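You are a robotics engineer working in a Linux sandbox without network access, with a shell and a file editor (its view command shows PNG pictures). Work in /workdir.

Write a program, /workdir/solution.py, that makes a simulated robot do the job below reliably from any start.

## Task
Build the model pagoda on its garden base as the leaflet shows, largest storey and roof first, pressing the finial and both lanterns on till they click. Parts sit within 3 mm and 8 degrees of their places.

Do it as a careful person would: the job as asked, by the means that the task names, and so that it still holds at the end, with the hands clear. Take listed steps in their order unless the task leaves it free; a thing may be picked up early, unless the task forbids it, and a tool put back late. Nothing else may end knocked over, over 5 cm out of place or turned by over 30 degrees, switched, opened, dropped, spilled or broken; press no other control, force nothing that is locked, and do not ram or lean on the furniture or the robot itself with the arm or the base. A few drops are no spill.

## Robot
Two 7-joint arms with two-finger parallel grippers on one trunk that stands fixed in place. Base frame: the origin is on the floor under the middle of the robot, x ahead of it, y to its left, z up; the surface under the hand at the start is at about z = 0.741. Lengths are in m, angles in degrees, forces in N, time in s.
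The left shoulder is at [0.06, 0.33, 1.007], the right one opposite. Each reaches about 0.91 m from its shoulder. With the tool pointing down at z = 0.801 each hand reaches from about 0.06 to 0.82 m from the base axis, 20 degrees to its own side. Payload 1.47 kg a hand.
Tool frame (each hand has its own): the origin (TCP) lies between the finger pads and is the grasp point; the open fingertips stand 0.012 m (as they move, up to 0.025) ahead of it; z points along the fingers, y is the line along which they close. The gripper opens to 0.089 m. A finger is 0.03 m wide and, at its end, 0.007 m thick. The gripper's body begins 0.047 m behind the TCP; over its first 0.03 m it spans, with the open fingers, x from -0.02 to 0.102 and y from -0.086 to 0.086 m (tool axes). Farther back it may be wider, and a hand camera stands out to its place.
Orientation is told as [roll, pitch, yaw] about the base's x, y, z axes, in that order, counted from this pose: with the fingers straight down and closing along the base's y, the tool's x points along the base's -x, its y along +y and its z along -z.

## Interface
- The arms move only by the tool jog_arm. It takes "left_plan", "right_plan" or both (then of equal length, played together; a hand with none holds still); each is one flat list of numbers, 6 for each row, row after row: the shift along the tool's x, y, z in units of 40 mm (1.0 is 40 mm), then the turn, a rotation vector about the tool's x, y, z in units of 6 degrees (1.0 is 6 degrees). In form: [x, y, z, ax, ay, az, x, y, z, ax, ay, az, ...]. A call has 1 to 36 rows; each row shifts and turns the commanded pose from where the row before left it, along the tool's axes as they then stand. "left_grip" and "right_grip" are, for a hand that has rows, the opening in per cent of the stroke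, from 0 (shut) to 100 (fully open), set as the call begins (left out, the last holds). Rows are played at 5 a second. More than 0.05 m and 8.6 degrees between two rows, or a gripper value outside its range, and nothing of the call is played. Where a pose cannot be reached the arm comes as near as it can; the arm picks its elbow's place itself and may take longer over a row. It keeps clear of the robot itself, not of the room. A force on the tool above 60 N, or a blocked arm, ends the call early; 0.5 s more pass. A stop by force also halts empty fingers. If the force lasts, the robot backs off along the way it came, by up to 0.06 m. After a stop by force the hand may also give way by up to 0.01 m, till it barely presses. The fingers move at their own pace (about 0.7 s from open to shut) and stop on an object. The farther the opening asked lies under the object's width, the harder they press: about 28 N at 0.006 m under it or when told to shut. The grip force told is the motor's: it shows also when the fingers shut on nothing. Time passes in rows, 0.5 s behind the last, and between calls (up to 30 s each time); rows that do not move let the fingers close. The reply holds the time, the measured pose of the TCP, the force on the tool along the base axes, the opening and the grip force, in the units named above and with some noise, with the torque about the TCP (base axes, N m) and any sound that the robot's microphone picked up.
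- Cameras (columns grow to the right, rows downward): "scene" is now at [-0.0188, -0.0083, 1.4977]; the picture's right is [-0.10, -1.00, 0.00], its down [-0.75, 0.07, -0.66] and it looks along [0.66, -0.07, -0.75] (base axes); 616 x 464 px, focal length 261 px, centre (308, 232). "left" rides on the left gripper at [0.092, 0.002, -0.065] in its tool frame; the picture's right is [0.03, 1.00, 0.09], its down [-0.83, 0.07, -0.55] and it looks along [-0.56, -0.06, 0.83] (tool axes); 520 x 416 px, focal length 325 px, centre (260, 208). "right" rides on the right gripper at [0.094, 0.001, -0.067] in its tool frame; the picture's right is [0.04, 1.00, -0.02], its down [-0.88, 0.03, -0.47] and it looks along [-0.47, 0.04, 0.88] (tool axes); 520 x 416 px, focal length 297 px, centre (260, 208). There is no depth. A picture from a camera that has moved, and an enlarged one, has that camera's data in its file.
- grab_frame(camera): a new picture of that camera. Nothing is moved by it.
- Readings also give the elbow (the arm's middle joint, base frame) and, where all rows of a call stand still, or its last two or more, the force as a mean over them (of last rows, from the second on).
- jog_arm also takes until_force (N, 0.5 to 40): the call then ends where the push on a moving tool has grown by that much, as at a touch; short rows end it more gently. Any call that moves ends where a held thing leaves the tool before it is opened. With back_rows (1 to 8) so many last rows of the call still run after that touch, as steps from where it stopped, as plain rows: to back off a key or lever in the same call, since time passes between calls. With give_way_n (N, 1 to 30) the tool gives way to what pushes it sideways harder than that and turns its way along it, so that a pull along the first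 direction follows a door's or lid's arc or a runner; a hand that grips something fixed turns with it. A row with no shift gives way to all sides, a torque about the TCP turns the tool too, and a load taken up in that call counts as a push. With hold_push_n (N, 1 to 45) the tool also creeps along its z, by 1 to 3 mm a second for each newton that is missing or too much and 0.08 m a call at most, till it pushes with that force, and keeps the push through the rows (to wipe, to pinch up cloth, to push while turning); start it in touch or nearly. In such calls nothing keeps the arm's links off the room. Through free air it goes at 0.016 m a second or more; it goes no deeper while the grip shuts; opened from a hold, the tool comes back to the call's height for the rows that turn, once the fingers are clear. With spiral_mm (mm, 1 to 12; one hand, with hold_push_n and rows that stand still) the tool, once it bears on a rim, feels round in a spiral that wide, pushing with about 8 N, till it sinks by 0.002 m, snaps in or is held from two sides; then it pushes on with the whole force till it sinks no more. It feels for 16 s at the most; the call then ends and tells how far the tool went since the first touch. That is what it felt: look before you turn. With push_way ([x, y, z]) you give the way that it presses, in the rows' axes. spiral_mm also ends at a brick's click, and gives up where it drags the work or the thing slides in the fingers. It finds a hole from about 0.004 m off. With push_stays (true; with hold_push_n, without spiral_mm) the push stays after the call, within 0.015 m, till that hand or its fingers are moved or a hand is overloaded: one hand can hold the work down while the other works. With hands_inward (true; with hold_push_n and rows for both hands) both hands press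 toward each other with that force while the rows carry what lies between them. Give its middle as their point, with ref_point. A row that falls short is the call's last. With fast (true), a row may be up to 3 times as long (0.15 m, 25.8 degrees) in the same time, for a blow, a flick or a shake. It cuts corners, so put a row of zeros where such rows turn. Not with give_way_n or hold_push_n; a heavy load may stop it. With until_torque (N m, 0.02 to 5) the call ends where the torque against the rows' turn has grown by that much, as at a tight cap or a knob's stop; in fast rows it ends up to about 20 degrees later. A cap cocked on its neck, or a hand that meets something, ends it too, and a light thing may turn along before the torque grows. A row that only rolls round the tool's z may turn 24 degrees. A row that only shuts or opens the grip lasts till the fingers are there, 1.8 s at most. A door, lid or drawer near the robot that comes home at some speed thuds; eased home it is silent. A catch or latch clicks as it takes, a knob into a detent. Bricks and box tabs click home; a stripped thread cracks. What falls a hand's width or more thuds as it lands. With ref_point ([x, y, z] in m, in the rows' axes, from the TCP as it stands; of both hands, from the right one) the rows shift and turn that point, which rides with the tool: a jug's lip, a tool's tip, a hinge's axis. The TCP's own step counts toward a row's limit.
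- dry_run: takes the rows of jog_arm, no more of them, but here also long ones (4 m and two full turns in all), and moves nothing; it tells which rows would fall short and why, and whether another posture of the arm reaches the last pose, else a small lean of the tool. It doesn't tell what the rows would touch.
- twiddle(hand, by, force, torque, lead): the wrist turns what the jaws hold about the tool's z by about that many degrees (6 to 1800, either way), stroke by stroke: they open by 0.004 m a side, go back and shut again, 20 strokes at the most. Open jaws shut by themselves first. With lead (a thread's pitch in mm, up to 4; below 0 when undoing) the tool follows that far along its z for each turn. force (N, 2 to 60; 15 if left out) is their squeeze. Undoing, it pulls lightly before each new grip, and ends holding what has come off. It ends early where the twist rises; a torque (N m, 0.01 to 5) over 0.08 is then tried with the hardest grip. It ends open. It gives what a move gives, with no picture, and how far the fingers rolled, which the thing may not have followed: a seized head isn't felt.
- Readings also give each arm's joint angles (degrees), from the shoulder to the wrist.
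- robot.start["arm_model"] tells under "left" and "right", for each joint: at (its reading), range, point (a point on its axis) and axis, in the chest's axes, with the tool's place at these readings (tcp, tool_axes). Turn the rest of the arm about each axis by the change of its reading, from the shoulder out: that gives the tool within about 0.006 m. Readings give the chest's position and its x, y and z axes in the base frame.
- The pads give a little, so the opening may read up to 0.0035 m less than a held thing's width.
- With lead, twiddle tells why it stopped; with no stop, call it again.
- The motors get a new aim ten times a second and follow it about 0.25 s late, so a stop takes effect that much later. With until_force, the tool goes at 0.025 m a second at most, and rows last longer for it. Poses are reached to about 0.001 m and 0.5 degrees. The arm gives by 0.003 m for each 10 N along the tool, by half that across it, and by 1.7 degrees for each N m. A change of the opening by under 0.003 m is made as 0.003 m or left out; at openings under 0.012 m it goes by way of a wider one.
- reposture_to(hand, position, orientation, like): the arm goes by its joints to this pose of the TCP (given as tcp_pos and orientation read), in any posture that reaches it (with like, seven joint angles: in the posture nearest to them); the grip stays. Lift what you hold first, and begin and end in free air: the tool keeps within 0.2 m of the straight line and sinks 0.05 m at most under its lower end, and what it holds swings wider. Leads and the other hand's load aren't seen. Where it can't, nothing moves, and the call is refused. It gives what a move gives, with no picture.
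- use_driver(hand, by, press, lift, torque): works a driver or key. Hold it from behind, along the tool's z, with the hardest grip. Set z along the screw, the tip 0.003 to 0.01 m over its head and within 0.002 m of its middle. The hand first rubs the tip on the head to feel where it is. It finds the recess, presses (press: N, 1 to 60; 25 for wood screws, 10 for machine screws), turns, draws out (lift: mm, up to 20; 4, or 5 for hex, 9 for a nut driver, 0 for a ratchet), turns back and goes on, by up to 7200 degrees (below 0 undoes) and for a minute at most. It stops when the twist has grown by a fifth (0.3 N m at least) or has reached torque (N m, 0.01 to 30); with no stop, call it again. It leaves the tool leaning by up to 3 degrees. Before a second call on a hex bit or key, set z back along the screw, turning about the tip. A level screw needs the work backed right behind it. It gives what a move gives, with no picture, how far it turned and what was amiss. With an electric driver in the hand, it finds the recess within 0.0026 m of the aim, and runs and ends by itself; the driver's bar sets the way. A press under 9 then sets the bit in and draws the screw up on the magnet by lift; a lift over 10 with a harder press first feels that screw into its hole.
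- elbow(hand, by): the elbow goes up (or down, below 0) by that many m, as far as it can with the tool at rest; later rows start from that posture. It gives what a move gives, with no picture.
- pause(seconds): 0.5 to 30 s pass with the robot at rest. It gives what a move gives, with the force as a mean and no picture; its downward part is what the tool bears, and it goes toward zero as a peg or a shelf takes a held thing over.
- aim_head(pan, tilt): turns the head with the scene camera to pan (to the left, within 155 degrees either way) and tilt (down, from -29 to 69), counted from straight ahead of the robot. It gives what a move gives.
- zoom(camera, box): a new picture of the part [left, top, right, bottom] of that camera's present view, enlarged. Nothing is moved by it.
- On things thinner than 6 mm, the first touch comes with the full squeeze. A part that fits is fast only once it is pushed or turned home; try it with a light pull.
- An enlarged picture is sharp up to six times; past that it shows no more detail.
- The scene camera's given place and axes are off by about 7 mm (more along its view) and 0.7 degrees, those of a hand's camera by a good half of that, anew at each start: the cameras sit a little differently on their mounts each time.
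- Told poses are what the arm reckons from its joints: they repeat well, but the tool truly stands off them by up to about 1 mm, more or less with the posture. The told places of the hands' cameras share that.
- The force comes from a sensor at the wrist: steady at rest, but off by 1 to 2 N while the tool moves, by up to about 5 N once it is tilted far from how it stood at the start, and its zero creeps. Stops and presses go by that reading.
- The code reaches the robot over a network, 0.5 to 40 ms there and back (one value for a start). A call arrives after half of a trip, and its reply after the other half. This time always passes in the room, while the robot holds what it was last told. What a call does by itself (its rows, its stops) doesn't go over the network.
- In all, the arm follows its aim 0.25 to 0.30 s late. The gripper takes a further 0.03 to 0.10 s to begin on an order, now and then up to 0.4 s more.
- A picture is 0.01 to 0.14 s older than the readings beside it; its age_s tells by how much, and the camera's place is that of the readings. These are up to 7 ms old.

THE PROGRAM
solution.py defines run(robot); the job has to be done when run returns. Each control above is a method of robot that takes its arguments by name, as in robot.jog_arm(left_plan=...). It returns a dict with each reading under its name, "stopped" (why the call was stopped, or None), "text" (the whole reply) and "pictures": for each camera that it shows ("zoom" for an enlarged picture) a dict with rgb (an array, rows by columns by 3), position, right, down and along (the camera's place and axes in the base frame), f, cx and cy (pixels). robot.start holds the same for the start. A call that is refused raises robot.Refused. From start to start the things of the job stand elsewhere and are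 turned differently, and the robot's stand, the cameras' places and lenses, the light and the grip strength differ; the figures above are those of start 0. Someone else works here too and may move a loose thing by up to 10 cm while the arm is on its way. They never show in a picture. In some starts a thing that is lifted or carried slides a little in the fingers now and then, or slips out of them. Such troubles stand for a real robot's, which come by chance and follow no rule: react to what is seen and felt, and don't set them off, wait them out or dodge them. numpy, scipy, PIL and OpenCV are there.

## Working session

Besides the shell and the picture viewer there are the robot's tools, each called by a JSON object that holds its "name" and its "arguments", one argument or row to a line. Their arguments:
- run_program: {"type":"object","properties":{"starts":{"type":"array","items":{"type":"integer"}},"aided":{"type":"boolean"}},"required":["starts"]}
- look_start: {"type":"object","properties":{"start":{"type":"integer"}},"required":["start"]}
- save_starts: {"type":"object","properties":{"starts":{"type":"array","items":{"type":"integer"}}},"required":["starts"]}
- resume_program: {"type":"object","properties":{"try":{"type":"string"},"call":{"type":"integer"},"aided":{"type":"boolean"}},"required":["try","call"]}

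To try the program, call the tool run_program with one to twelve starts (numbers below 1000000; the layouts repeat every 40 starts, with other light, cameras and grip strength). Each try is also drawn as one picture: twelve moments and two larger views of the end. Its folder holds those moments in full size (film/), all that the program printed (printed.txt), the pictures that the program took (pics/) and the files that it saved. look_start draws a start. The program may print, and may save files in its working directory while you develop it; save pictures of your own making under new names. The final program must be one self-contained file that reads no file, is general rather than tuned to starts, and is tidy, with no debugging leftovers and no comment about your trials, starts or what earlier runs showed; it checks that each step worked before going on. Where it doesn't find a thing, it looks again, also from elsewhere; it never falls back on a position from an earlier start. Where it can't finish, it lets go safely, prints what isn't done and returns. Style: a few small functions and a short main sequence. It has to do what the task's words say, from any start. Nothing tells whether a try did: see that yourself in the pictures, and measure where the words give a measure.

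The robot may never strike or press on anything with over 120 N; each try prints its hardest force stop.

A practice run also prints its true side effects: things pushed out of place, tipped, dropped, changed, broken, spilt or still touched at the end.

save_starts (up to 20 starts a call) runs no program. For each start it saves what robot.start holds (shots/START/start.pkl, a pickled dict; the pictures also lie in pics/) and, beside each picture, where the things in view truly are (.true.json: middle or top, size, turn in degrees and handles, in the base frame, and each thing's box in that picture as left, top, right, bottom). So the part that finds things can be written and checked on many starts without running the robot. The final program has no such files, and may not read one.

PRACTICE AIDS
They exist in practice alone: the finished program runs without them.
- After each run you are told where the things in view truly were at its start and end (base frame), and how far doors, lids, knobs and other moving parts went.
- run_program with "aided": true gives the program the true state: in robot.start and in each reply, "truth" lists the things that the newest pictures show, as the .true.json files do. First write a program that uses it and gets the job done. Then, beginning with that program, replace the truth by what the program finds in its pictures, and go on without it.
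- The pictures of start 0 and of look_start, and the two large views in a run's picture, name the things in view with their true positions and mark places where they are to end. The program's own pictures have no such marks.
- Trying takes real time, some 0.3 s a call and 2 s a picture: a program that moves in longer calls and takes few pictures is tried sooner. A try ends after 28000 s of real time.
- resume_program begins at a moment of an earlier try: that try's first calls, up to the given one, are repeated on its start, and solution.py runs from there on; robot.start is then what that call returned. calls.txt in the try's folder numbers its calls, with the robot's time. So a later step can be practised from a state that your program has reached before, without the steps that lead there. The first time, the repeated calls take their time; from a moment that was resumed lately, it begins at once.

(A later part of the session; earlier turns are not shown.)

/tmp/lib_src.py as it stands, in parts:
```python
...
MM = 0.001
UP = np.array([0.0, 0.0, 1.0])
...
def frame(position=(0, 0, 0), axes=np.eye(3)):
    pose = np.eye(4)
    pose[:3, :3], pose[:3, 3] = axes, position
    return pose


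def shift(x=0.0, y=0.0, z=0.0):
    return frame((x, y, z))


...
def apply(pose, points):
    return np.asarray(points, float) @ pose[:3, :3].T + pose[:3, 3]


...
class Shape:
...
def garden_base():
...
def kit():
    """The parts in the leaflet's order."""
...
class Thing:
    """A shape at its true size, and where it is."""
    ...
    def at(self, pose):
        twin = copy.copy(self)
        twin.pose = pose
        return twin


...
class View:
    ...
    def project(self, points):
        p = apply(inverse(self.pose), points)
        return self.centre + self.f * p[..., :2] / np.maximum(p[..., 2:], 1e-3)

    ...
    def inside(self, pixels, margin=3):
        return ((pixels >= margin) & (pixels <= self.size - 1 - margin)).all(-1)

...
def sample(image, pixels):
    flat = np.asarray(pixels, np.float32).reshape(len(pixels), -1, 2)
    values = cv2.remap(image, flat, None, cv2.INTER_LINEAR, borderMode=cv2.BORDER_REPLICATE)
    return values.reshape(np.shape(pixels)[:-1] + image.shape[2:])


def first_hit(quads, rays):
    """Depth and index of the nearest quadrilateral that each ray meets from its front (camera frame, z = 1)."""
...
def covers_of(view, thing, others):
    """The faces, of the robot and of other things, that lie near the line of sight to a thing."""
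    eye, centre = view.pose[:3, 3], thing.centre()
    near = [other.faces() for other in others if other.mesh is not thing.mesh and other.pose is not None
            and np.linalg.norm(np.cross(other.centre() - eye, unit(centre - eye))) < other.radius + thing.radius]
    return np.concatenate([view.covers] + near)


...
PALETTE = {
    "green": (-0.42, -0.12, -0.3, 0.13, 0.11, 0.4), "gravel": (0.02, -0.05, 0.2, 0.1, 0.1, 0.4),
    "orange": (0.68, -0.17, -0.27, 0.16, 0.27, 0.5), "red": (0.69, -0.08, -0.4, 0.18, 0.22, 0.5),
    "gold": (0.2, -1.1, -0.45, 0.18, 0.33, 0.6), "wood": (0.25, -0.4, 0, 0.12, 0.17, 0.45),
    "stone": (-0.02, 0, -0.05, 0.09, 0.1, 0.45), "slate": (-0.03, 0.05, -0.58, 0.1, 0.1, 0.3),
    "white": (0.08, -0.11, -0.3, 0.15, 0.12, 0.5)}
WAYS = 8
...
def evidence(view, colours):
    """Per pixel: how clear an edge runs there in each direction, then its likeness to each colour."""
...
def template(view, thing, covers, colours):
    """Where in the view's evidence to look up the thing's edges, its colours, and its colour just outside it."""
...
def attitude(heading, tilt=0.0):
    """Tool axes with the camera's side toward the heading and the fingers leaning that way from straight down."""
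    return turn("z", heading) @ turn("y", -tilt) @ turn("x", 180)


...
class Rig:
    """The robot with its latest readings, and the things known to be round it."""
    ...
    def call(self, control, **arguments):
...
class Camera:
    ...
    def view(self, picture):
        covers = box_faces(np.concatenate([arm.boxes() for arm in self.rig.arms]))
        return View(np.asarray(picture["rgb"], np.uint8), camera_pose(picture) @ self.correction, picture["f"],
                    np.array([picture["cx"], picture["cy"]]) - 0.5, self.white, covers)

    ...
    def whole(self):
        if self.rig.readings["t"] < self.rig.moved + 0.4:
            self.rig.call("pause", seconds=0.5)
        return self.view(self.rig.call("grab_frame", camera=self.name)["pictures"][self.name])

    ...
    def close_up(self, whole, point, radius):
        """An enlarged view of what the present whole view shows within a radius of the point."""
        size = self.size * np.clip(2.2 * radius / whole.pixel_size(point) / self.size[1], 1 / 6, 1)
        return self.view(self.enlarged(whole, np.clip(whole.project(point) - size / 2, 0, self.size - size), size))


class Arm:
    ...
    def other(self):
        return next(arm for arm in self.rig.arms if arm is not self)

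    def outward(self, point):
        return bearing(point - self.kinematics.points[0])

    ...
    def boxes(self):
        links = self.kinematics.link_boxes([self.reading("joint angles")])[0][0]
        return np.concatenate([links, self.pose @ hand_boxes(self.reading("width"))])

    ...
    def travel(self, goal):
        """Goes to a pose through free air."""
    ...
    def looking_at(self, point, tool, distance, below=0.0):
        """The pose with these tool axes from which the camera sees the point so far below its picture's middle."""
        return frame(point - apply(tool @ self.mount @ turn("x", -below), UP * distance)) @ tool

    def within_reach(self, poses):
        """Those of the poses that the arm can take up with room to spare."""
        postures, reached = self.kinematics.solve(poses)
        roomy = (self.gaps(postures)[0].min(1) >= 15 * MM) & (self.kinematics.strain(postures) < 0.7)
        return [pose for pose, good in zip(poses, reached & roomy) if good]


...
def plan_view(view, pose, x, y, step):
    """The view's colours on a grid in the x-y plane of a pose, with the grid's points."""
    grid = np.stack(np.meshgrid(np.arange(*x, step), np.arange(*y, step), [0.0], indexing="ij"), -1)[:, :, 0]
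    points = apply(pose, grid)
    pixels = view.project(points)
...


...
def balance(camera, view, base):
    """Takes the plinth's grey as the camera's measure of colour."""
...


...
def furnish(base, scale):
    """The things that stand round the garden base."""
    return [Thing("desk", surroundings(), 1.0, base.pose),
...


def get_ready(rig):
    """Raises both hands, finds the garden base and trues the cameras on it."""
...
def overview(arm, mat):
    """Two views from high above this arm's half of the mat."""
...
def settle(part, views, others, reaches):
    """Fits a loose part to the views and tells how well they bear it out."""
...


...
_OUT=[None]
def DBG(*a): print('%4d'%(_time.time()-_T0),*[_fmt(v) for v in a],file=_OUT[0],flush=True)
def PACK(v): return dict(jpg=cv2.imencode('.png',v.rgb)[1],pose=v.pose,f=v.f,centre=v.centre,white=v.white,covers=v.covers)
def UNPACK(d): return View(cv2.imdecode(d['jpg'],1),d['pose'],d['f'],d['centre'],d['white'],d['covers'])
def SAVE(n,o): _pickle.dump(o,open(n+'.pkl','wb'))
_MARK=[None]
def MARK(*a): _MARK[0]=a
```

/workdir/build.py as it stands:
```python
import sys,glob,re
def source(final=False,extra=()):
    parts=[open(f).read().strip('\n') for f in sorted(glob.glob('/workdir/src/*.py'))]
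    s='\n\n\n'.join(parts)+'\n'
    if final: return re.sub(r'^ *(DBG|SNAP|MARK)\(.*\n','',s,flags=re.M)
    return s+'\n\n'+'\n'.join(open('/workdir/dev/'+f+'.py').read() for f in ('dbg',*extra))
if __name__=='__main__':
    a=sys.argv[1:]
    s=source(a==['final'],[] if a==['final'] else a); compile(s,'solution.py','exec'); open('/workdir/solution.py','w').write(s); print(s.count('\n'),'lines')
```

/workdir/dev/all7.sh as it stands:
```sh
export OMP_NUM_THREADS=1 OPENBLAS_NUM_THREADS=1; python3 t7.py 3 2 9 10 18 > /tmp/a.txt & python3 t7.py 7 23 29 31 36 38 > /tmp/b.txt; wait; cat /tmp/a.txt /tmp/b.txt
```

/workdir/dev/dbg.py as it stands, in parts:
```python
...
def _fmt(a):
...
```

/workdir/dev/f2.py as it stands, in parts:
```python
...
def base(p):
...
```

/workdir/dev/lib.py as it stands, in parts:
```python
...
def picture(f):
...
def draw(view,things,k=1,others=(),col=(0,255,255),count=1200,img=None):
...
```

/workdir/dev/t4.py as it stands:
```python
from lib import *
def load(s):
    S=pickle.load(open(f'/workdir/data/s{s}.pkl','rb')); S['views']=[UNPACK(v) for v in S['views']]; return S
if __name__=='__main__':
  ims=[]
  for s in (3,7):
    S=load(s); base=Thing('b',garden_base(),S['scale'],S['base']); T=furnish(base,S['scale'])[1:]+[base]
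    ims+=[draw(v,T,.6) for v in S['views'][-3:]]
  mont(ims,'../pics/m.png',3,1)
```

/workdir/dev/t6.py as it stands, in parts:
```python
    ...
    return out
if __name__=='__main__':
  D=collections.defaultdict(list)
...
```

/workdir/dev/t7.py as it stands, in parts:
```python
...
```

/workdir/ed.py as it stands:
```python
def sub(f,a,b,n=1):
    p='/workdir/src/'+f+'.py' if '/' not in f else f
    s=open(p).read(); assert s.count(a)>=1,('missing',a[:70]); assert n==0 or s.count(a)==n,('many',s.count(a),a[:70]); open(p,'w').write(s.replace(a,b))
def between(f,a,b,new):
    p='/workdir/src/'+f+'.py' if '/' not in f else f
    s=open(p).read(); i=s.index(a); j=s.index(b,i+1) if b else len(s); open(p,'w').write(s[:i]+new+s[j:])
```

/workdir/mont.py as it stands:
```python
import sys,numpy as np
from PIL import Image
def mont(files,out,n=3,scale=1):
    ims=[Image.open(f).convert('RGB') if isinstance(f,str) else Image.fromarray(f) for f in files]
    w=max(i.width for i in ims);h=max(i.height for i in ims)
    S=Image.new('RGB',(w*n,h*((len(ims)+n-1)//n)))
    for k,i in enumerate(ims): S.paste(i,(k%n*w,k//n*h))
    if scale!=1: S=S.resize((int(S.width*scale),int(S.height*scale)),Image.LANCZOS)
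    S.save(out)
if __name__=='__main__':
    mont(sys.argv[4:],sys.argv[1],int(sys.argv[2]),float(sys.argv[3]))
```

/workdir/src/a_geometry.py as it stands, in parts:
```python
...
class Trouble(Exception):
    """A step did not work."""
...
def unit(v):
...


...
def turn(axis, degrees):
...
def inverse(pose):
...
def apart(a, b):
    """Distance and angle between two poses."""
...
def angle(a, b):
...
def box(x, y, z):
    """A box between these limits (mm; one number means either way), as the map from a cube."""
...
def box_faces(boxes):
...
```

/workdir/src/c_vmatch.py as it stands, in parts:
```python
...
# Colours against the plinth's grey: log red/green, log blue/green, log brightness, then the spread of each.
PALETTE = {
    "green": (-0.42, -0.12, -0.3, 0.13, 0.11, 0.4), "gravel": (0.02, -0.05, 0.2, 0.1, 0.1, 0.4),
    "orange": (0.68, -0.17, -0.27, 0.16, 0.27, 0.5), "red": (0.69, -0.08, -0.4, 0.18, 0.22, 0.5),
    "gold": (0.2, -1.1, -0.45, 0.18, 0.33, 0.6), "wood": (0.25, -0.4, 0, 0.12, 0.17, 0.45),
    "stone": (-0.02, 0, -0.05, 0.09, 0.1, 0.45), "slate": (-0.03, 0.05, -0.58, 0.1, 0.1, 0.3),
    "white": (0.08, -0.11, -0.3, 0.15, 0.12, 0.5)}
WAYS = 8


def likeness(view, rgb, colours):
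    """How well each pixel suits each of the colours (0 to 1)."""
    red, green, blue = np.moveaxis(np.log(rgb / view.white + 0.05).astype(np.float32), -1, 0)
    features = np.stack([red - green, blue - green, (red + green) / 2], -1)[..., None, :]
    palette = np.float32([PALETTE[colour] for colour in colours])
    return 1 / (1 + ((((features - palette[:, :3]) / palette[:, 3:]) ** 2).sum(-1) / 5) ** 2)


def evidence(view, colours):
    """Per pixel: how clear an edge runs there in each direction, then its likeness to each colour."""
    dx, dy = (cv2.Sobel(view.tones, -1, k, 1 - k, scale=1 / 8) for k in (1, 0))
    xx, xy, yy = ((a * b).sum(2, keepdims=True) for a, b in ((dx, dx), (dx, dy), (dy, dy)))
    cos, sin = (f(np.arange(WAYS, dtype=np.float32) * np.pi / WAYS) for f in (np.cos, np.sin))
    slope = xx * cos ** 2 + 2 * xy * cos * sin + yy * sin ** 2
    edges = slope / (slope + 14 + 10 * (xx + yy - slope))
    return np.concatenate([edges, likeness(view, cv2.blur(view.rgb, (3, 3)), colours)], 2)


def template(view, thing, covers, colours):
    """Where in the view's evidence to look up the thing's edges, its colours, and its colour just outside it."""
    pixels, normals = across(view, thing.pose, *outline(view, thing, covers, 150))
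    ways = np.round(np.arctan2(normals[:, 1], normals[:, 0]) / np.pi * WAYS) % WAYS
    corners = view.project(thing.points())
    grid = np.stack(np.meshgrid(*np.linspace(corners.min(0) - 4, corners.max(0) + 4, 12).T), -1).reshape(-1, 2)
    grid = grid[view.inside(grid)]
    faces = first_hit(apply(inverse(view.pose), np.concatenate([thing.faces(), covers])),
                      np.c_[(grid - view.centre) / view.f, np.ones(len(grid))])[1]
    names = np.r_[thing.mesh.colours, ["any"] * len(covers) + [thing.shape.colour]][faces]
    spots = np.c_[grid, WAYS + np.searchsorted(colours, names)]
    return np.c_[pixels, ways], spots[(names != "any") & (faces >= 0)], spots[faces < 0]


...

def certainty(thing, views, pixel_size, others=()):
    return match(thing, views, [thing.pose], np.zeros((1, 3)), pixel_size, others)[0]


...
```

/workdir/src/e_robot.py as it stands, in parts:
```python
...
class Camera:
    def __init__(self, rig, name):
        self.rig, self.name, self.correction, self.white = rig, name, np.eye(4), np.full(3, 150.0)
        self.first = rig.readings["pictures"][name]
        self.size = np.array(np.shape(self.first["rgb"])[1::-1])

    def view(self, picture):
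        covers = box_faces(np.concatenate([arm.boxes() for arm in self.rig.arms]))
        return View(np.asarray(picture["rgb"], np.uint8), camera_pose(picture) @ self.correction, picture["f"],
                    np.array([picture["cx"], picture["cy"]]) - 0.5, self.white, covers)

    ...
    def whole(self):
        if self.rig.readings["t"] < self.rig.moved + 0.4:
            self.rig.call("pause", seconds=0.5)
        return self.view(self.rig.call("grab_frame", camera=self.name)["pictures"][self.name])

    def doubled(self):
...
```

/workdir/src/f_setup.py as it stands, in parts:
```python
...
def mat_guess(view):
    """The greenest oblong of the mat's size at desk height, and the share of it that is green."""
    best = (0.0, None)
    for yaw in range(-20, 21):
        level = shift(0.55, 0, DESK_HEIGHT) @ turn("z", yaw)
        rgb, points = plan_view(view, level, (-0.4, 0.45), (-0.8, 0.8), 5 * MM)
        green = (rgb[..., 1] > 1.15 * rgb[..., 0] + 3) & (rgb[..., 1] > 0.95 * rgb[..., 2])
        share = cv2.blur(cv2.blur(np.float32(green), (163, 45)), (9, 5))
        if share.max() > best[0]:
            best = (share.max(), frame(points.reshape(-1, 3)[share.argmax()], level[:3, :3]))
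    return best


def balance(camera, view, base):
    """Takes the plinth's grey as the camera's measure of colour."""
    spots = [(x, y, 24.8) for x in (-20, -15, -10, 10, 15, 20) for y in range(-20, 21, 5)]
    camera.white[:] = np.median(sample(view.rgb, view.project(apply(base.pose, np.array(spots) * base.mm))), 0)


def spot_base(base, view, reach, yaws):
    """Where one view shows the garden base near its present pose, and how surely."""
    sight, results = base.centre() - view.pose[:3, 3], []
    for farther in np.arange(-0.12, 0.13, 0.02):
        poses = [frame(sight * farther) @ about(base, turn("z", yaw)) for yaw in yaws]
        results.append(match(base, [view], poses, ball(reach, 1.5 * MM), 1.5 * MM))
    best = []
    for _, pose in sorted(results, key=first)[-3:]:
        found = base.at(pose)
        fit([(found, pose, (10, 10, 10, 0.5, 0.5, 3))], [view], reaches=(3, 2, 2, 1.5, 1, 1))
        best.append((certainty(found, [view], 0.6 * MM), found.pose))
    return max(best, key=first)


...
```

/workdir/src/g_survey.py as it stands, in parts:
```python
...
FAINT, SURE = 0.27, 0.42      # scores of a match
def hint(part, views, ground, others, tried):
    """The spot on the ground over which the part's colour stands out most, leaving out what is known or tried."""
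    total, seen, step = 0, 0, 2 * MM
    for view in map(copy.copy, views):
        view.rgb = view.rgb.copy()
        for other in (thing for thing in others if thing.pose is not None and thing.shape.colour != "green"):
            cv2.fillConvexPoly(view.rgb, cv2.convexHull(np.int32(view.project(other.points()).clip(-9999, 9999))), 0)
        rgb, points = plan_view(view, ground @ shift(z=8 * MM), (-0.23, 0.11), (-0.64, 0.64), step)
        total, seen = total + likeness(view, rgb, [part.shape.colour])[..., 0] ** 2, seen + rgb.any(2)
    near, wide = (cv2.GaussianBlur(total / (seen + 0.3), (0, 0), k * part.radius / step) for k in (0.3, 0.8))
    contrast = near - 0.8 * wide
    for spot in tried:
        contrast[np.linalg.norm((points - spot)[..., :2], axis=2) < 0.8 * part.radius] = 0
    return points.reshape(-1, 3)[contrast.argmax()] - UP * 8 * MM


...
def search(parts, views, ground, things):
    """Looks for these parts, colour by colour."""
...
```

```bash
cd /workdir && cat > /tmp/e.py <<'EOF'
import sys; sys.path.insert(0,'/workdir')
from ed import *
sub('c_vmatch','def likeness(view, rgb, colours):','''def greenish(rgb):
    return (rgb[..., 1] > 1.15 * rgb[..., 0] + 5) & (rgb[..., 1] > 0.9 * rgb[..., 2])


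def hues(view, rgb):
    red, green, blue = np.moveaxis(np.log(rgb / view.white + 0.05).astype(np.float32), -1, 0)
    return np.stack([red - green, blue - green, (red + green) / 2], -1)


def likeness(view, rgb, colours):''')
between('c_vmatch','''    """How well each pixel suits''','def evidence','''    """How well each pixel suits each of the colours (0 to 1)."""
    palette = np.float32([PALETTE[colour] for colour in colours])
    return 1 / (1 + ((((hues(view, rgb)[..., None, :] - palette[:, :3]) / palette[:, 3:]) ** 2).sum(-1) / 5) ** 2)


''')
sub('f_setup','''        green = (rgb[..., 1] > 1.15 * rgb[..., 0] + 3) & (rgb[..., 1] > 0.95 * rgb[..., 2])
        share = cv2.blur(cv2.blur(np.float32(green), ''','''        share = cv2.blur(cv2.blur(np.float32(greenish(rgb)), ''')
between('f_setup','''    """Takes the plinth's grey''','def spot_base','''    """Notes how the plinth's grey compares with the mat's green, as the camera's measure of colour."""
    spots = [(x, y, 24.8) for x in (-20, -15, -10, 10, 15, 20) for y in range(-20, 21, 5)]
    grey = np.median(sample(view.rgb, view.project(apply(base.pose, np.array(spots) * base.mm))), 0)
    camera.grey_by_green = grey / camera.green


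''')
sub('e_robot','''        self.rig, self.name, self.correction, self.white = rig, name, np.eye(4), np.full(3, 150.0)
''','''        self.rig, self.name, self.correction = rig, name, np.eye(4)
        self.green, self.grey_by_green = np.array([60, 100, 85]), np.array([2.0, 1.3, 1.45])
''')
sub('e_robot','- 0.5, self.white, covers)','- 0.5, self.green * self.grey_by_green, covers)')
sub('e_robot','''        return self.view(self.rig.call("grab_frame", camera=self.name)["pictures"][self.name])
''','''        picture = self.rig.call("grab_frame", camera=self.name)["pictures"][self.name]
        rgb = np.asarray(picture["rgb"])[::4, ::4]
        if greenish(rgb).mean() > 0.03:
            self.green = np.median(rgb[greenish(rgb)], 0) + 1
        return self.view(picture)
''')
between('/workdir/dev/t4.py','def load','if __name__','''def load(s):
    S=pickle.load(open(f'/workdir/data/s{s}.pkl','rb')); S['views']=[UNPACK(v) for v in S['views']]
    class C: pass
    for k,v in enumerate(S['views'][-4:]):
        C.green=np.median(v.rgb[greenish(v.rgb)],0)+1
        if k%2==0: balance(C,v,Thing('b',garden_base(),S['scale'],S['base']))
        v.white=C.green*C.grey_by_green
    return S
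''')
EOF
python3 /tmp/e.py; cd dev; python3 t6.py
```

```text
   2 [desk ] 4870 [0.17 0.25 0.30] [-0.40 -0.27 -0.13] [-0.46 -0.17 0.10]
   2 [gold block] 1540 [-0.23 0.26 0.34] [-1.46 -0.83 -0.43] [-1.16 -0.49 -0.32]
   2 [gold roof] 138 [0.06 0.25 0.30] [-1.27 -0.77 -0.32] [-1.34 -0.71 -0.28]
   2 [gold spire] 1002 [0.02 0.23 0.39] [-1.48 -1.01 -0.51] [-1.17 -0.67 0.07]
   2 [gravel b] 1652 [0.02 0.03 0.04] [-0.09 -0.07 -0.05] [0.05 0.15 0.21]
   2 [green ] 1965 [-0.49 -0.41 -0.30] [-0.19 -0.14 -0.07] [-0.67 -0.51 -0.31]
   2 [orange storey] 6089 [0.31 0.68 0.80] [-0.56 -0.07 0.03] [-0.92 -0.38 -0.14]
   2 [red roof] 708 [0.49 0.70 0.83] [-0.26 -0.06 0.03] [-1.09 -0.56 -0.24]
   2 [slate roof] 7674 [-0.06 -0.03 0.09] [-0.00 0.05 0.09] [-1.04 -0.75 -0.52]
   2 [stone b] 693 [-0.01 -0.00 0.01] [-0.02 -0.00 0.01] [-0.45 -0.03 0.07]
   2 [stone lantern] 1003 [-0.06 0.00 0.03] [-0.06 -0.01 0.01] [-0.79 -0.19 0.03]
   2 [stone stair] 1397 [-0.08 0.00 0.03] [-0.08 -0.00 0.02] [-0.83 -0.30 -0.03]
   2 [white storey] 681 [0.01 0.11 0.41] [-0.22 -0.10 -0.04] [-0.99 -0.54 -0.06]
   2 [wood pillar] 119 [0.20 0.26 0.32] [-0.59 -0.45 -0.33] [-0.51 -0.19 -0.01]
   2 [wood storey] 1336 [0.22 0.27 0.51] [-0.61 -0.31 -0.21] [-0.69 -0.11 0.19]
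```

```bash
cd /workdir && cat > /tmp/e.py <<'EOF'
import sys; sys.path.insert(0,'/workdir')
from ed import *
between('c_vmatch','PALETTE = {','WAYS = 8','''PALETTE = {
    "orange": (0.7, -0.2, -0.42, 0.15, 0.3, 0.5), "red": (0.7, -0.1, -0.55, 0.17, 0.25, 0.5),
    "gold": (0.24, -1.0, -0.55, 0.16, 0.36, 0.65), "wood": (0.26, -0.4, -0.15, 0.1, 0.16, 0.45),
    "stone": (0, -0.01, -0.25, 0.07, 0.07, 0.5), "slate": (-0.03, 0.05, -0.75, 0.07, 0.07, 0.3),
    "gravel": (0.03, -0.07, 0.12, 0.1, 0.1, 0.4), "white": (0.07, -0.1, -0.45, 0.14, 0.1, 0.5)}
''')
between('c_vmatch','''    spots = np.c_[grid, WAYS''','def certainty','''    spots = np.c_[grid, WAYS + np.searchsorted(colours, names), 4 + (faces < 0)]
    return np.r_[np.c_[pixels, ways, ways // 2], spots[names != "any"]]


def match(thing, views, poses, offsets, pixel_size, others=()):
    """Of these poses, each shifted by any of the offsets, the one that the views bear out best, with its score."""
    centre, colours = apply(poses[0], thing.middle), sorted(set(thing.mesh.colours) - {"any"})
    half = int(1.5 * (thing.radius + np.linalg.norm(offsets, axis=1).max()) / pixel_size) + 8
    strides = np.array([1, 2 * half + 1]) * (WAYS + len(colours))
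    sums, counts = np.zeros((len(poses), 6, len(offsets))), np.zeros((len(poses), 6, 1))
    for view in views:
        if view.inside(view.project(centre)):
            crop = view.crop(centre, pixel_size, half)
            table, covers = evidence(crop, colours).ravel(), covers_of(crop, thing.at(poses[0]), others)
            moves, back = np.unique(np.round(crop.project(centre + offsets) - half) @ strides, return_inverse=True)
            for k, pose in enumerate(poses):
                spots = template(crop, thing.at(pose), covers, colours)
                spots = spots[view.inside((spots[:, :2] - crop.centre) * view.f / crop.f + view.centre)]
                places = (np.round(spots[:, :2]) @ strides + spots[:, 2])[:, None] + moves
                kinds = np.float32(spots[:, 3] == np.arange(6)[:, None])
                sums[k] += (kinds @ table.take(places.astype(int), mode="clip"))[:, back]
                counts[k] += kinds.sum(1, keepdims=True)
    shares, weights = (sums + 0.6) / (counts + 4), np.sqrt(counts[:, :4] + 4)
    edges = np.exp((np.log(shares[:, :4]) * weights).sum(1) / weights.sum(1))
    scores = edges * np.sqrt(shares[:, 4] * (1 - 0.9 * shares[:, 5]))
    k, j = np.unravel_index(scores.argmax(), scores.shape)
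    MARK(edges[k, j], shares[k, 4, j], shares[k, 5, j])
    return scores[k, j], frame(offsets[j]) @ poses[k]


''')
sub('c_vmatch','''to look up the thing's edges, its colours, and its colour just outside it."""''','''to look up the thing: its edges (kinds 0 to 3, by direction), its colours (4),
    and its main colour round about it (5)."""''')
between('g_survey','''        rgb, points = plan_view(view, ground''','''    for spot in tried''','''        rgb, points = plan_view(view, ground @ shift(z=4 * MM), (-0.205, 0.1), (-0.64, 0.64), step)
        shown, tints = rgb.any(2), hues(view, rgb)[..., :2]
        desk = np.median(np.r_[tints[5:22][shown[5:22]], [(0.25, -0.27)]], 0)
        unlike_desk = 1 - np.exp(-((tints - desk) ** 2).sum(2) / 0.2 ** 2)
        total, seen = total + likeness(view, rgb, [part.shape.colour])[..., 0] * unlike_desk * shown, seen + shown
    spread = 0.3 * part.radius / step
    near, along = (cv2.GaussianBlur(total / (seen + 0.5), (0, 0), k * spread, sigmaY=spread) for k in (1, 5))
    contrast = near - 0.9 * along
''')
sub('g_survey','- UP * 8 * MM','- UP * 4 * MM')
EOF
python3 /tmp/e.py; cd dev; bash all7.sh
```

```text
3 52 ['ringed spire'] rine:9000
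     len 43 rin 40 str 35 st1 47 ro1 41 st2 48 ro2 47 st3 42 ro3 47 st4 43 ro4 42 st5 41 ro5 35 spk 39 fil 30
2 48 [] roo4:6 roo5:5
     len 42 rin 37 str 44 st1 48 ro1 41 st2 50 ro2 42 st3 50 ro3 42 st4 41 ro4 35 st5 41 ro5 36 spk 44 rie 33 fil 29
9 46 ['ringed spire', 'finial'] finl:9000 rine:9000 roo3:3 sto1:4
     len 48 rin 40 str 51 st1 39 ro1 39 st2 52 ro2 34 st3 43 ro3 42 st4 35 ro4 47 st5 45 ro5 41 spk 44
10 46 ['ringed spire'] rine:9000 roo2:6
     len 49 rin 41 str 50 st1 51 ro1 44 st2 42 ro2 38 st3 49 ro3 41 st4 41 ro4 37 st5 43 ro5 43 spk 44 fil 40
18 50 ['ringed spire'] rine:9000 roo1:4 roo3:236 roo4:234
     len 47 rin 32 str 45 st1 38 ro1 35 st2 30 ro2 47 st3 36 ro3 39 st4 44 ro4 30 st5 40 ro5 46 spk 46 fil 38
7 50 [] roo4:4
     len 49 rin 39 str 47 st1 46 ro1 46 st2 43 ro2 37 st3 38 ro3 42 st4 41 ro4 41 st5 44 ro5 35 spk 53 rie 31 fil 28
23 52 ['ringed spire'] rine:9000 star:3 sto2:3
     len 44 rin 32 str 37 st1 44 ro1 44 st2 32 ro2 47 st3 42 ro3 44 st4 32 ro4 43 st5 42 ro5 42 spk 43 fil 40
29 46 ['ringed spire'] rine:9000 roo2:4
     len 45 rin 41 str 48 st1 43 ro1 40 st2 52 ro2 45 st3 52 ro3 38 st4 40 ro4 42 st5 40 ro5 42 spk 46 fil 31
31 33 ['right lantern', 'ringed spire'] rign:115 rine:9000
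     len 47 str 45 st1 42 ro1 43 st2 42 ro2 45 st3 52 ro3 42 st4 45 ro4 38 st5 45 ro5 40 spk 46 fil 28
36 53 ['ringed spire'] roo1:8 roo3:5 roo5:4
     len 42 rin 40 str 43 st1 47 ro1 42 st2 42 ro2 39 st3 41 ro3 42 st4 47 ro4 34 st5 42 ro5 45 spk 46 fil 41
38 36 ['ringed spire'] rine:9000 roo5:3
     len 47 rin 38 str 46 st1 46 ro1 47 st2 49 ro2 42 st3 43 ro3 39 st4 45 ro4 39 st5 45 ro5 34 spk 47 fil 41
```

```bash
cd /workdir && cat >> src/g_survey.py <<'EOF'


def vantage(arm, thing, sights=()):
    """Takes the hand to where its camera has a clear and close view of a thing, crosswise to other lines of sight."""
    centre, rig = thing.centre(), arm.rig
    points = thing.points()[::1 + len(thing.mesh.points) // 40]
    poses = [arm.looking_at(centre, attitude(arm.outward(centre) + heading, tilt) @ turn("z", roll), distance, -8)
             for distance in (0.17, 0.23, 0.3) for heading in range(-60, 61, 30) for tilt in range(0, 101, 20)
             for roll in (0, -60, 60)]
    screens = box_faces(np.concatenate([arm.other.boxes()] + [
        other.pose @ other.boxes for other in rig.things[2:] if other.pose is not None and other.mesh is not thing.mesh]))

    def worth(pose):
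        eye = pose @ arm.mount
        sight, seen = centre - eye[:3, 3], apply(inverse(eye), points)
        clear = first_hit(apply(inverse(eye), screens), seen / seen[:, 2:])[0] > seen[:, 2] - 8 * MM
        crosswise = min([np.sin(np.radians(min(angle(sight, other), 70))) for other in sights]
                        or [-unit(sight)[2] ** 3])
        return (clear.mean() + 0.02) * crosswise / (np.linalg.norm(sight) + 0.15 + 0.0004 * apart(pose, arm.pose)[1])

    for pose in sorted(arm.within_reach(poses), key=worth, reverse=True)[:3]:
        with contextlib.suppress(Trouble):
            return arm.travel(pose)
    raise Trouble(f"the {arm.hand} camera cannot get a view of the {thing.name}")
EOF
sed -i '1i import contextlib' src/a_geometry.py
cat > dev/m_shapes.py <<'EOF'
def run(robot):
    _OUT[0]=open('dbg.txt','w'); rig=Rig(robot)
    base=get_ready(rig); V=[]
    for arm in rig.arms:
        V+=overview(arm,rig.things[1]); arm.travel(arm.home)
    P=[Thing(n,sh,base.mm/MM) for n,sh in kit().items()]
    global FAINT; FAINT=.2
    search(P,V,base.pose,rig.things[1:3]+[base]+P)
    D={p.name:p for p in P}
    rig.things=rig.things[:3]+[base,Thing('keepout',Shape(base.shape.pieces,[box((-10, 90), (-440, -330), (0, 290))]),1.0,base.pose)]+P
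    T={t['name']:t for t in robot.start['truth']}
    DBG(T.get('ringed spire'))
    out={}
    for n in ['ringed spire','finial','left lantern','right lantern','spire block','stair','storey 1','storey 4','roof 1','roof 3','roof 5']:
        p=D[n]
        if n=='ringed spire' and n in T and (p.pose is None or np.linalg.norm(p.centre()-T[n]['centre'])>.02): p.pose=frame(T[n]['centre']-p.middle)
        if p.pose is None: continue
        arm=rig.arms[0 if 'roof' in n else 1]; S=[]; W=[]
        try:
          for k in range(4):
            t=_time.time(); vantage(arm,p,S); v=arm.camera.close_up(arm.camera.whole(),p.centre(),p.radius*1.15); W.append(PACK(v)); S.append(p.centre()-v.pose[:3,3]); DBG(n,arm.pose,S[-1]*1000)
        except Trouble as e: DBG(e)
        out[n]=(p.pose,W)
    SAVE('shapes',dict(base=base.pose,scale=base.mm/MM,parts=out,views=[PACK(v) for v in V]))
    rig.call('aim_head',pan=150,tilt=0); DBG('done',rig.readings['t'])
EOF
python3 build.py m_shapes
```

```text
1170 lines
```

{"name": "run_program", "arguments": {
  "starts": [38,2],
  "aided": true
}}

```text
start 38: the program ran to its end; ended at 337 s after 297 calls; force stops 0; side effects: none; picture: runs/014_start38/film.png
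truly, at the start (base frame, m): pagoda storey middle [0.499, -0.217, 0.766], turned 30.0 degrees; pagoda roof middle [0.489, 0.313, 0.757], turned 94.0 degrees; pagoda storey middle [0.498, -0.121, 0.762], turned 90.0 degrees; pagoda roof middle [0.487, 0.191, 0.757], turned -84.0 degrees; pagoda storey middle [0.569, -0.363, 0.762], turned -150.0 degrees; pagoda roof middle [0.606, 0.244, 0.757], turned -165.0 degrees; pagoda storey middle [0.487, -0.286, 0.762], turned 1.0 degrees; pagoda roof middle [0.611, 0.143, 0.757], turned 114.0 degrees; pagoda storey middle [0.566, -0.136, 0.762], turned -29.0 degrees; pagoda roof middle [0.63, 0.406, 0.757], turned -48.0 degrees; heart pillar middle [0.664, -0.375, 0.877], turned -34.0 degrees; spire block middle [0.59, -0.177, 0.752], turned -29.0 degrees; ringed spire middle [0.427, -0.099, 0.746], turned -83.0 degrees; stone stair middle [0.64, -0.104, 0.753], turned 51.0 degrees; spire finial middle [0.629, -0.398, 0.753], turned -118.0 degrees; stone lantern middle [0.637, -0.205, 0.765], turned -34.0 degrees
truly, at the end (base frame, m): pagoda storey middle [0.499, -0.217, 0.766], turned 30.0 degrees; pagoda roof middle [0.489, 0.313, 0.757], turned 94.0 degrees; pagoda storey middle [0.498, -0.121, 0.762], turned 90.0 degrees; pagoda roof middle [0.487, 0.191, 0.757], turned -84.0 degrees; pagoda storey middle [0.569, -0.363, 0.762], turned -150.0 degrees; pagoda roof middle [0.606, 0.244, 0.757], turned -165.0 degrees; pagoda storey middle [0.487, -0.286, 0.762], turned 1.0 degrees; pagoda roof middle [0.611, 0.143, 0.757], turned 114.0 degrees; pagoda storey middle [0.566, -0.136, 0.762], turned -29.0 degrees; pagoda roof middle [0.63, 0.406, 0.757], turned -48.0 degrees; spire block middle [0.59, -0.177, 0.752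], turned -29.0 degrees; ringed spire middle [0.427, -0.099, 0.746], turned -83.0 degrees; stone lantern middle [0.637, -0.205, 0.765], turned -34.0 degrees; wind-up radio middle [0.593, 0.587, 0.782], turned -85.0 degrees; ten yen coin middle [0.713, 0.399, 0.744], turned 114.0 degrees; fifty yen coin middle [0.711, 0.36, 0.744], turned -27.0 degrees

start 2: the program ran to its end; ended at 353 s after 305 calls; force stops 0; side effects: none; picture: runs/014_start2/film.png
truly, at the start (base frame, m): pagoda storey middle [0.591, -0.101, 0.769], turned -170.0 degrees; pagoda roof middle [0.661, 0.378, 0.759], turned 97.0 degrees; pagoda storey middle [0.6, -0.268, 0.765], turned -175.0 degrees; pagoda roof middle [0.526, 0.426, 0.759], turned 146.0 degrees; pagoda storey middle [0.601, -0.016, 0.765], turned 8.0 degrees; pagoda roof middle [0.685, 0.245, 0.759], turned -86.0 degrees; pagoda storey middle [0.619, -0.191, 0.765], turned -75.0 degrees; pagoda roof middle [0.552, 0.282, 0.759], turned 11.0 degrees; pagoda storey middle [0.678, -0.029, 0.765], turned 161.0 degrees; pagoda roof middle [0.683, 0.533, 0.759], turned 86.0 degrees; heart pillar middle [0.766, -0.291, 0.884], turned -29.0 degrees; spire block middle [0.656, -0.108, 0.755], turned -131.0 degrees; ringed spire middle [0.763, -0.23, 0.769], turned -52.0 degrees; stone stair middle [0.675, -0.167, 0.756], turned -26.0 degrees; spire finial middle [0.802, -0.368, 0.748], turned 88.0 degrees; stone lantern middle [0.77, -0.111, 0.759], turned -44.0 degrees
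truly, at the end (base frame, m): pagoda storey middle [0.591, -0.101, 0.769], turned -170.0 degrees; pagoda roof middle [0.661, 0.378, 0.759], turned 97.0 degrees; pagoda storey middle [0.6, -0.268, 0.765], turned -175.0 degrees; pagoda roof middle [0.526, 0.426, 0.759], turned 146.0 degrees; pagoda storey middle [0.619, -0.191, 0.765], turned -75.0 degrees; pagoda roof middle [0.683, 0.533, 0.759], turned 86.0 degrees; heart pillar middle [0.766, -0.291, 0.884], turned -29.0 degrees; spire block middle [0.656, -0.108, 0.755], turned -131.0 degrees; ringed spire middle [0.763, -0.23, 0.769], turned -52.0 degrees; stone stair middle [0.675, -0.167, 0.756], turned -26.0 degrees; spire finial middle [0.802, -0.368, 0.748], turned 88.0 degrees; stone lantern middle [0.77, -0.111, 0.759], turned -44.0 degrees; stone lantern middle [0.755, -0.342, 0.751], turned -53.0 degrees; wind-up radio crank middle [0.645, 0.635, 0.84], turned to -0.0 degrees (shut 0.0, open 360.0); bunch of keys middle [0.51, 0.645, 0.744], turned 33.0 degrees; wind-up radio mode switch middle [0.612, 0.65, 0.772], slid to 0.0 (shut 0.0, open 0.016)
truly, parts that move: wind-up radio crank turns from 0 (shut) to 360 (open) degrees: -0 at the start, -0 to -0 on the way, -0 at the end; wind-up radio mode switch slides from 0 (shut) to 16 (open) mm: 0 at the start, 0 to 0 on the way, 0 at the end
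```

```bash
cd /workdir/dev && cp ../runs/014_start38/shapes.pkl ../data/sh38.pkl; cp ../runs/014_start2/shapes.pkl ../data/sh2.pkl; grep -v 'seek\|base' ../runs/014_start38/dbg.txt | cut -c1-220 | head -20; tail -1 ../runs/014_start38/dbg.txt; cat > t9.py <<'EOF'
from lib import *
def parts(s):
    S=pickle.load(open(f'../data/sh{s}.pkl','rb')); K=kit(); base=Thing('b',garden_base(),S['scale'],S['base']); F=furnish(base,S['scale'])[1:]+[base]
    return {n:(Thing(n,K[n],S['scale'],p),[UNPACK(v) for v in W]) for n,(p,W) in S['parts'].items()},F
if __name__=='__main__':
  ims=[]
  for a in sys.argv[1:]:
    s,n=a.split(':'); D,F=parts(s); p,V=D[n]
    DBG(n,settle(p,V,F,(3,2,1.5,1,.7,.5)),_MARK[0],p.pose,p.mm*1000)
    ims+=[draw(v,[p],1.15,F,count=400)[:,60:-60] for v in V]
  mont(ims,'../pics/m.png',4,1)
EOF
python3 t9.py "38:ringed spire" "2:ringed spire" "38:finial" "2:finial"
```

```text
  68 calib 0.984 <603.5 3.7 746.8 y3.7 t0.0> [1.49 -1.13 0.91 4.76 2.36 -7.19 0.69 -1.31 1.50 -0.05 -7.71 -3.26 0.59 -2.51 0.63 -2.04 1.87 6.39] [0.20 0.22 0.26 0.30 0.32 0.24] [0.87 0.88 0.85 0.85 0.88 0.86 0.88 0.85 0.
 142 {'name': 'ringed spire', 'centre': [0.427, -0.099, 0.746], 'size': [0.017, 0.017, 0.038], 'yaw': -83.0, 'tilt': 92, 'foot_top_z': [0.735, 0.758]}
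 163 ringed spire <374.8 -92.7 829.5 y2.4 t159.8> [-9.18 -4.47 -169.35]
 166 ringed spire <339.6 -68.3 778.8 y46.0 t120.1> [77.07 -108.17 -103.26]
 171 ringed spire <453.8 -273.2 875.0 y18.3 t120.1> [-106.23 202.47 -192.63]
 175 ringed spire <416.2 -148.7 830.5 y123.7 t159.9> [64.01 -6.06 -156.31]
 177 finial <537.8 -427.2 871.0 y23.3 t140.1> [62.52 21.16 -219.16]
 181 finial <496.0 -375.1 822.9 y67.2 t120.1> [151.41 -99.22 -140.41]
 185 finial <504.1 -381.0 836.5 y-80.8 t119.7> [165.41 56.20 -146.90]
 187 finial <501.0 -373.6 830.9 y-7.3 t119.9> [136.24 -20.99 -182.66]
 192 left lantern <590.7 -181.6 849.4 y-17.7 t160.2> [-10.78 -0.13 -168.43]
 195 left lantern <552.6 -101.2 835.6 y26.2 t120.0> [48.98 -173.50 -140.66]
 200 left lantern <513.5 -229.4 849.9 y-61.7 t120.0> [138.36 106.87 -147.63]
 204 left lantern <535.4 -220.3 877.3 y78.4 t139.7> [118.92 -55.96 -187.26]
 209 right lantern <634.9 -245.0 873.4 y-60.2 t139.9> [29.01 -60.26 -218.27]
 212 right lantern <609.6 -156.5 868.5 y13.5 t120.2> [14.49 -235.65 -183.21]
 217 right lantern <544.4 -322.3 834.7 y0.1 t120.1> [136.97 -5.68 -183.25]
 223 right lantern <617.9 -215.2 834.2 y-60.0 t119.8> [64.14 -121.85 -182.86]
 226 spire block <558.3 -135.1 836.1 y-43.9 t159.8> [-9.32 4.20 -168.82]
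 231 spire block <462.3 -203.7 830.7 y16.1 t120.0> [133.60 32.94 -182.87]
 351 done 337.300Traceback (most recent call last):
  File "/workdir/dev/t9.py", line 9, in <module>
    DBG(n,settle(p,V,F,(3,2,1.5,1,.7,.5)),_MARK[0],p.pose,p.mm*1000)
                                          ^^^^^
NameError: name '_MARK' is not defined. Did you mean: 'MARK'?
```

View /workdir/pics/m.png

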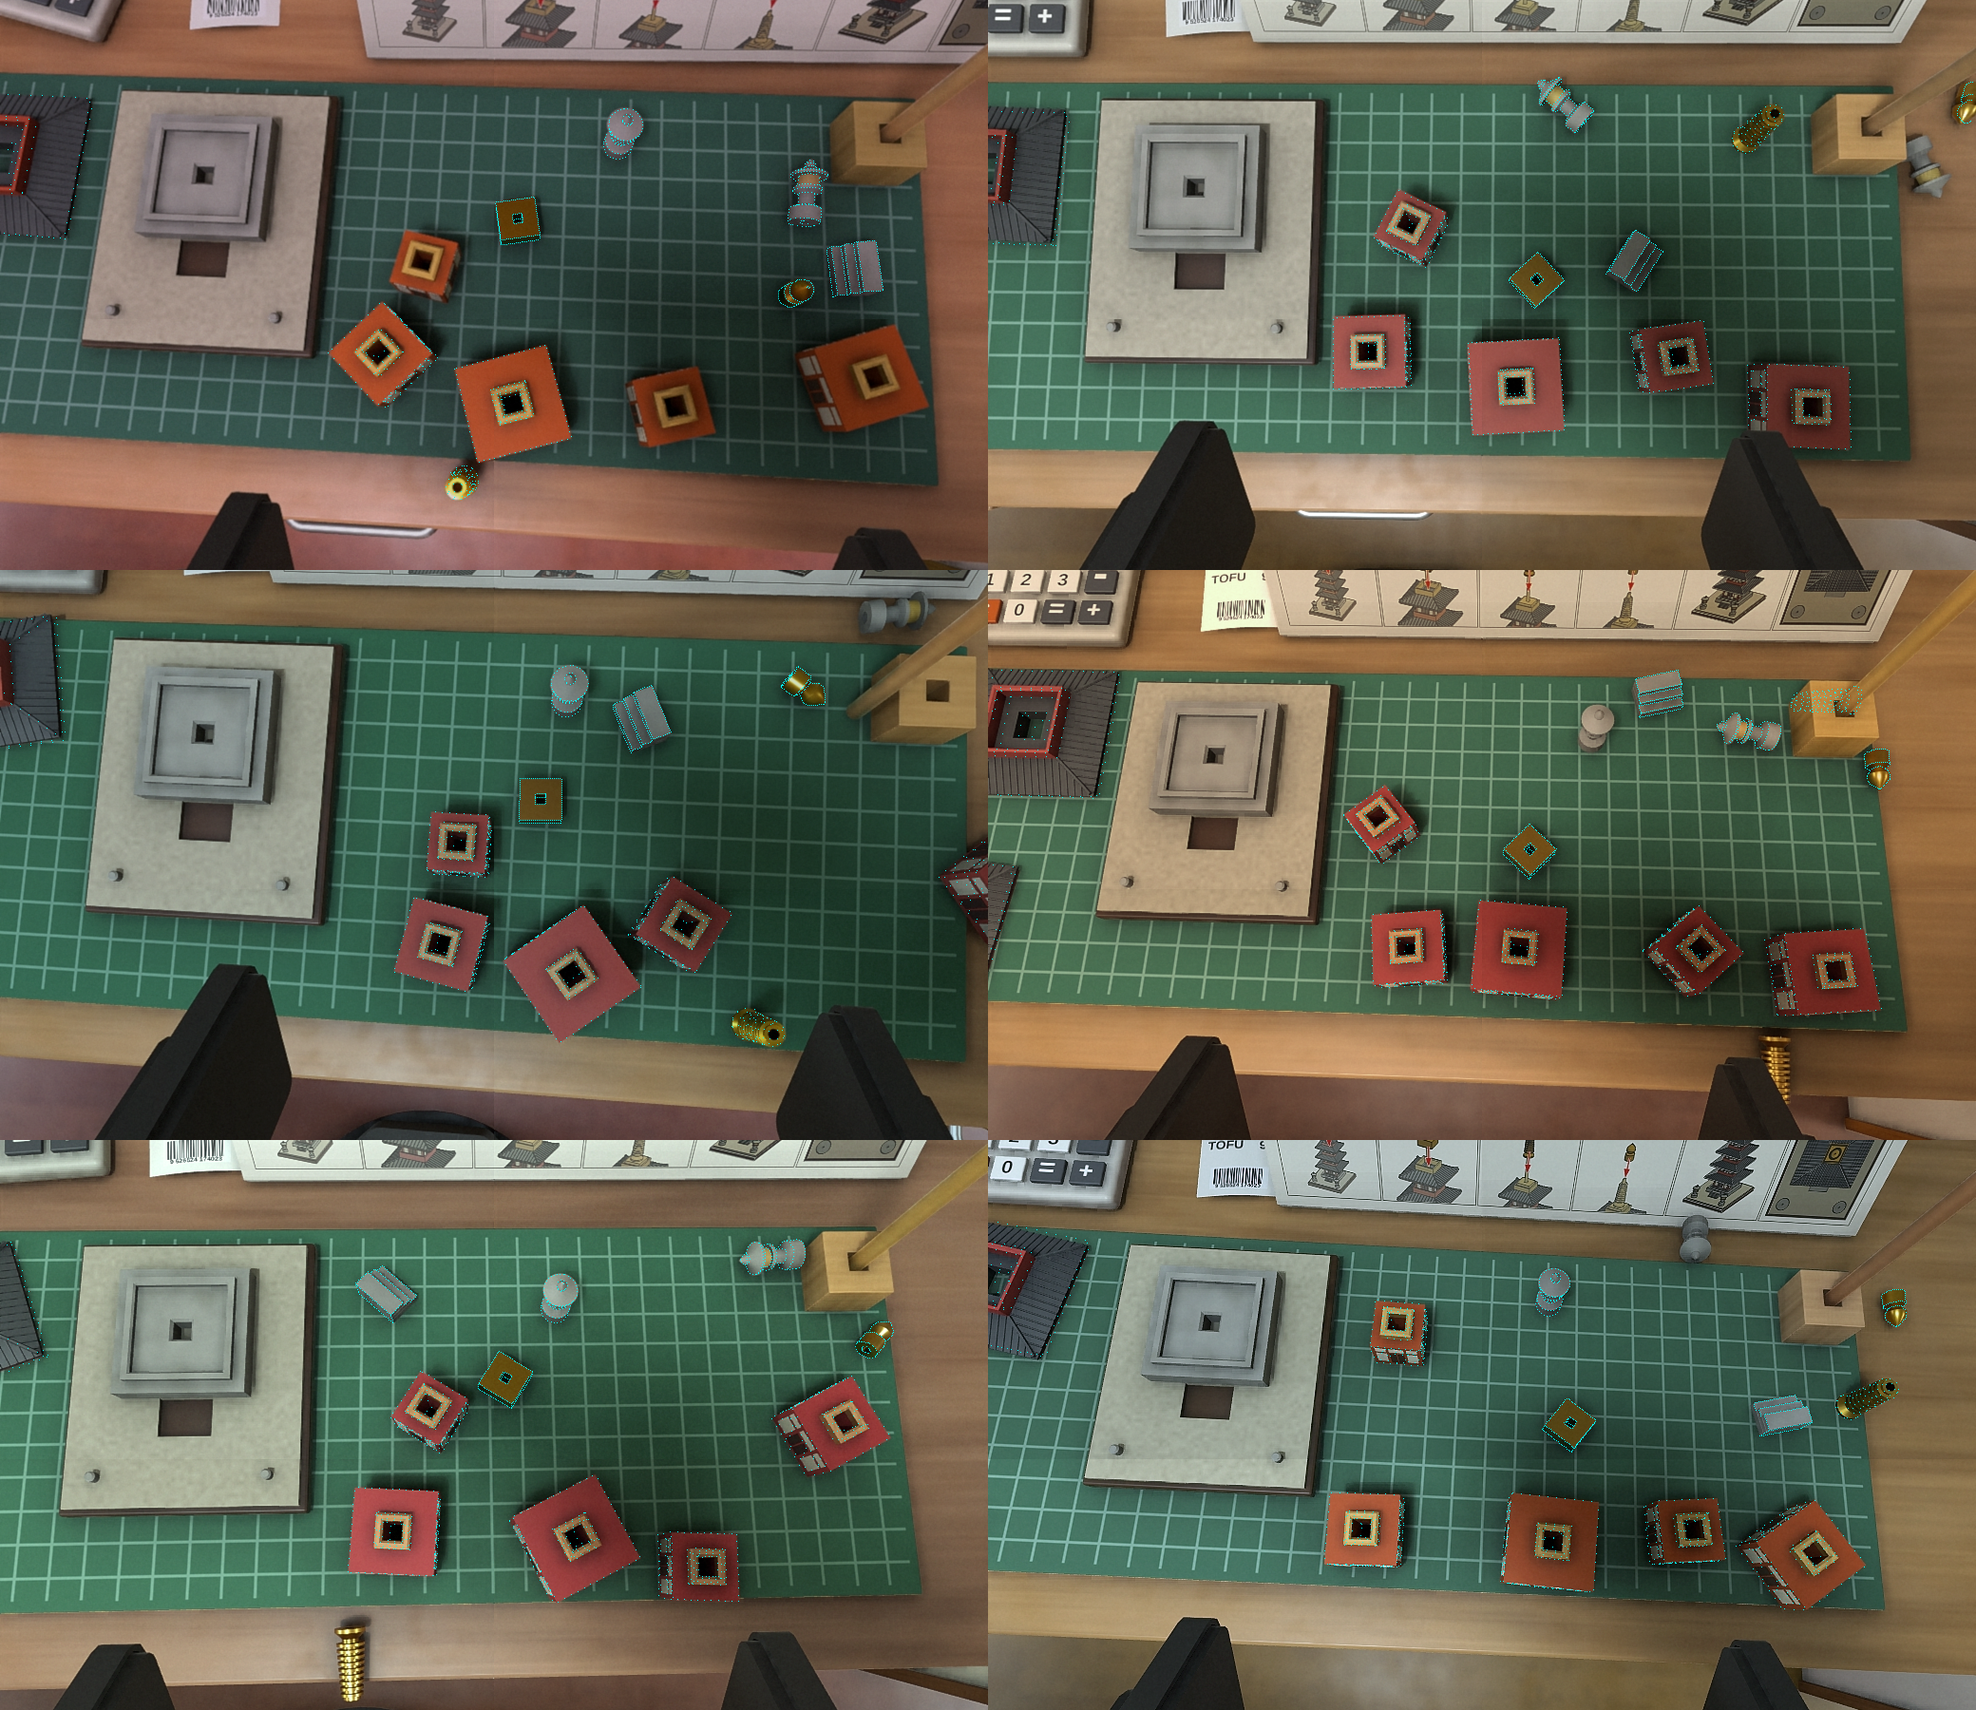

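```bash
cd /workdir/dev && sed -i 's/_MARK/LASTMARK/g' dbg.py t9.py && rm ../pics/m.png; python3 t9.py "38:ringed spire" "2:ringed spire" "38:finial" "2:finial"
```

```text
   0 ringed spire 0.116 [0.20 0.70 0.55] <427.4 -101.3 727.9 y0.0 t5.1> 0.984
   0 ringed spire 0.293 [0.42 0.83 0.46] <763.7 -230.4 749.0 y-0.0 t0.6> 1.025
   0 finial 0.439 [0.56 0.77 0.22] <618.7 -390.8 754.6 y140.1 t92.3> 0.984
   1 finial 0.246 [0.40 0.90 0.64] <814.6 -371.9 747.5 y-10.1 t91.7> 1.025
```

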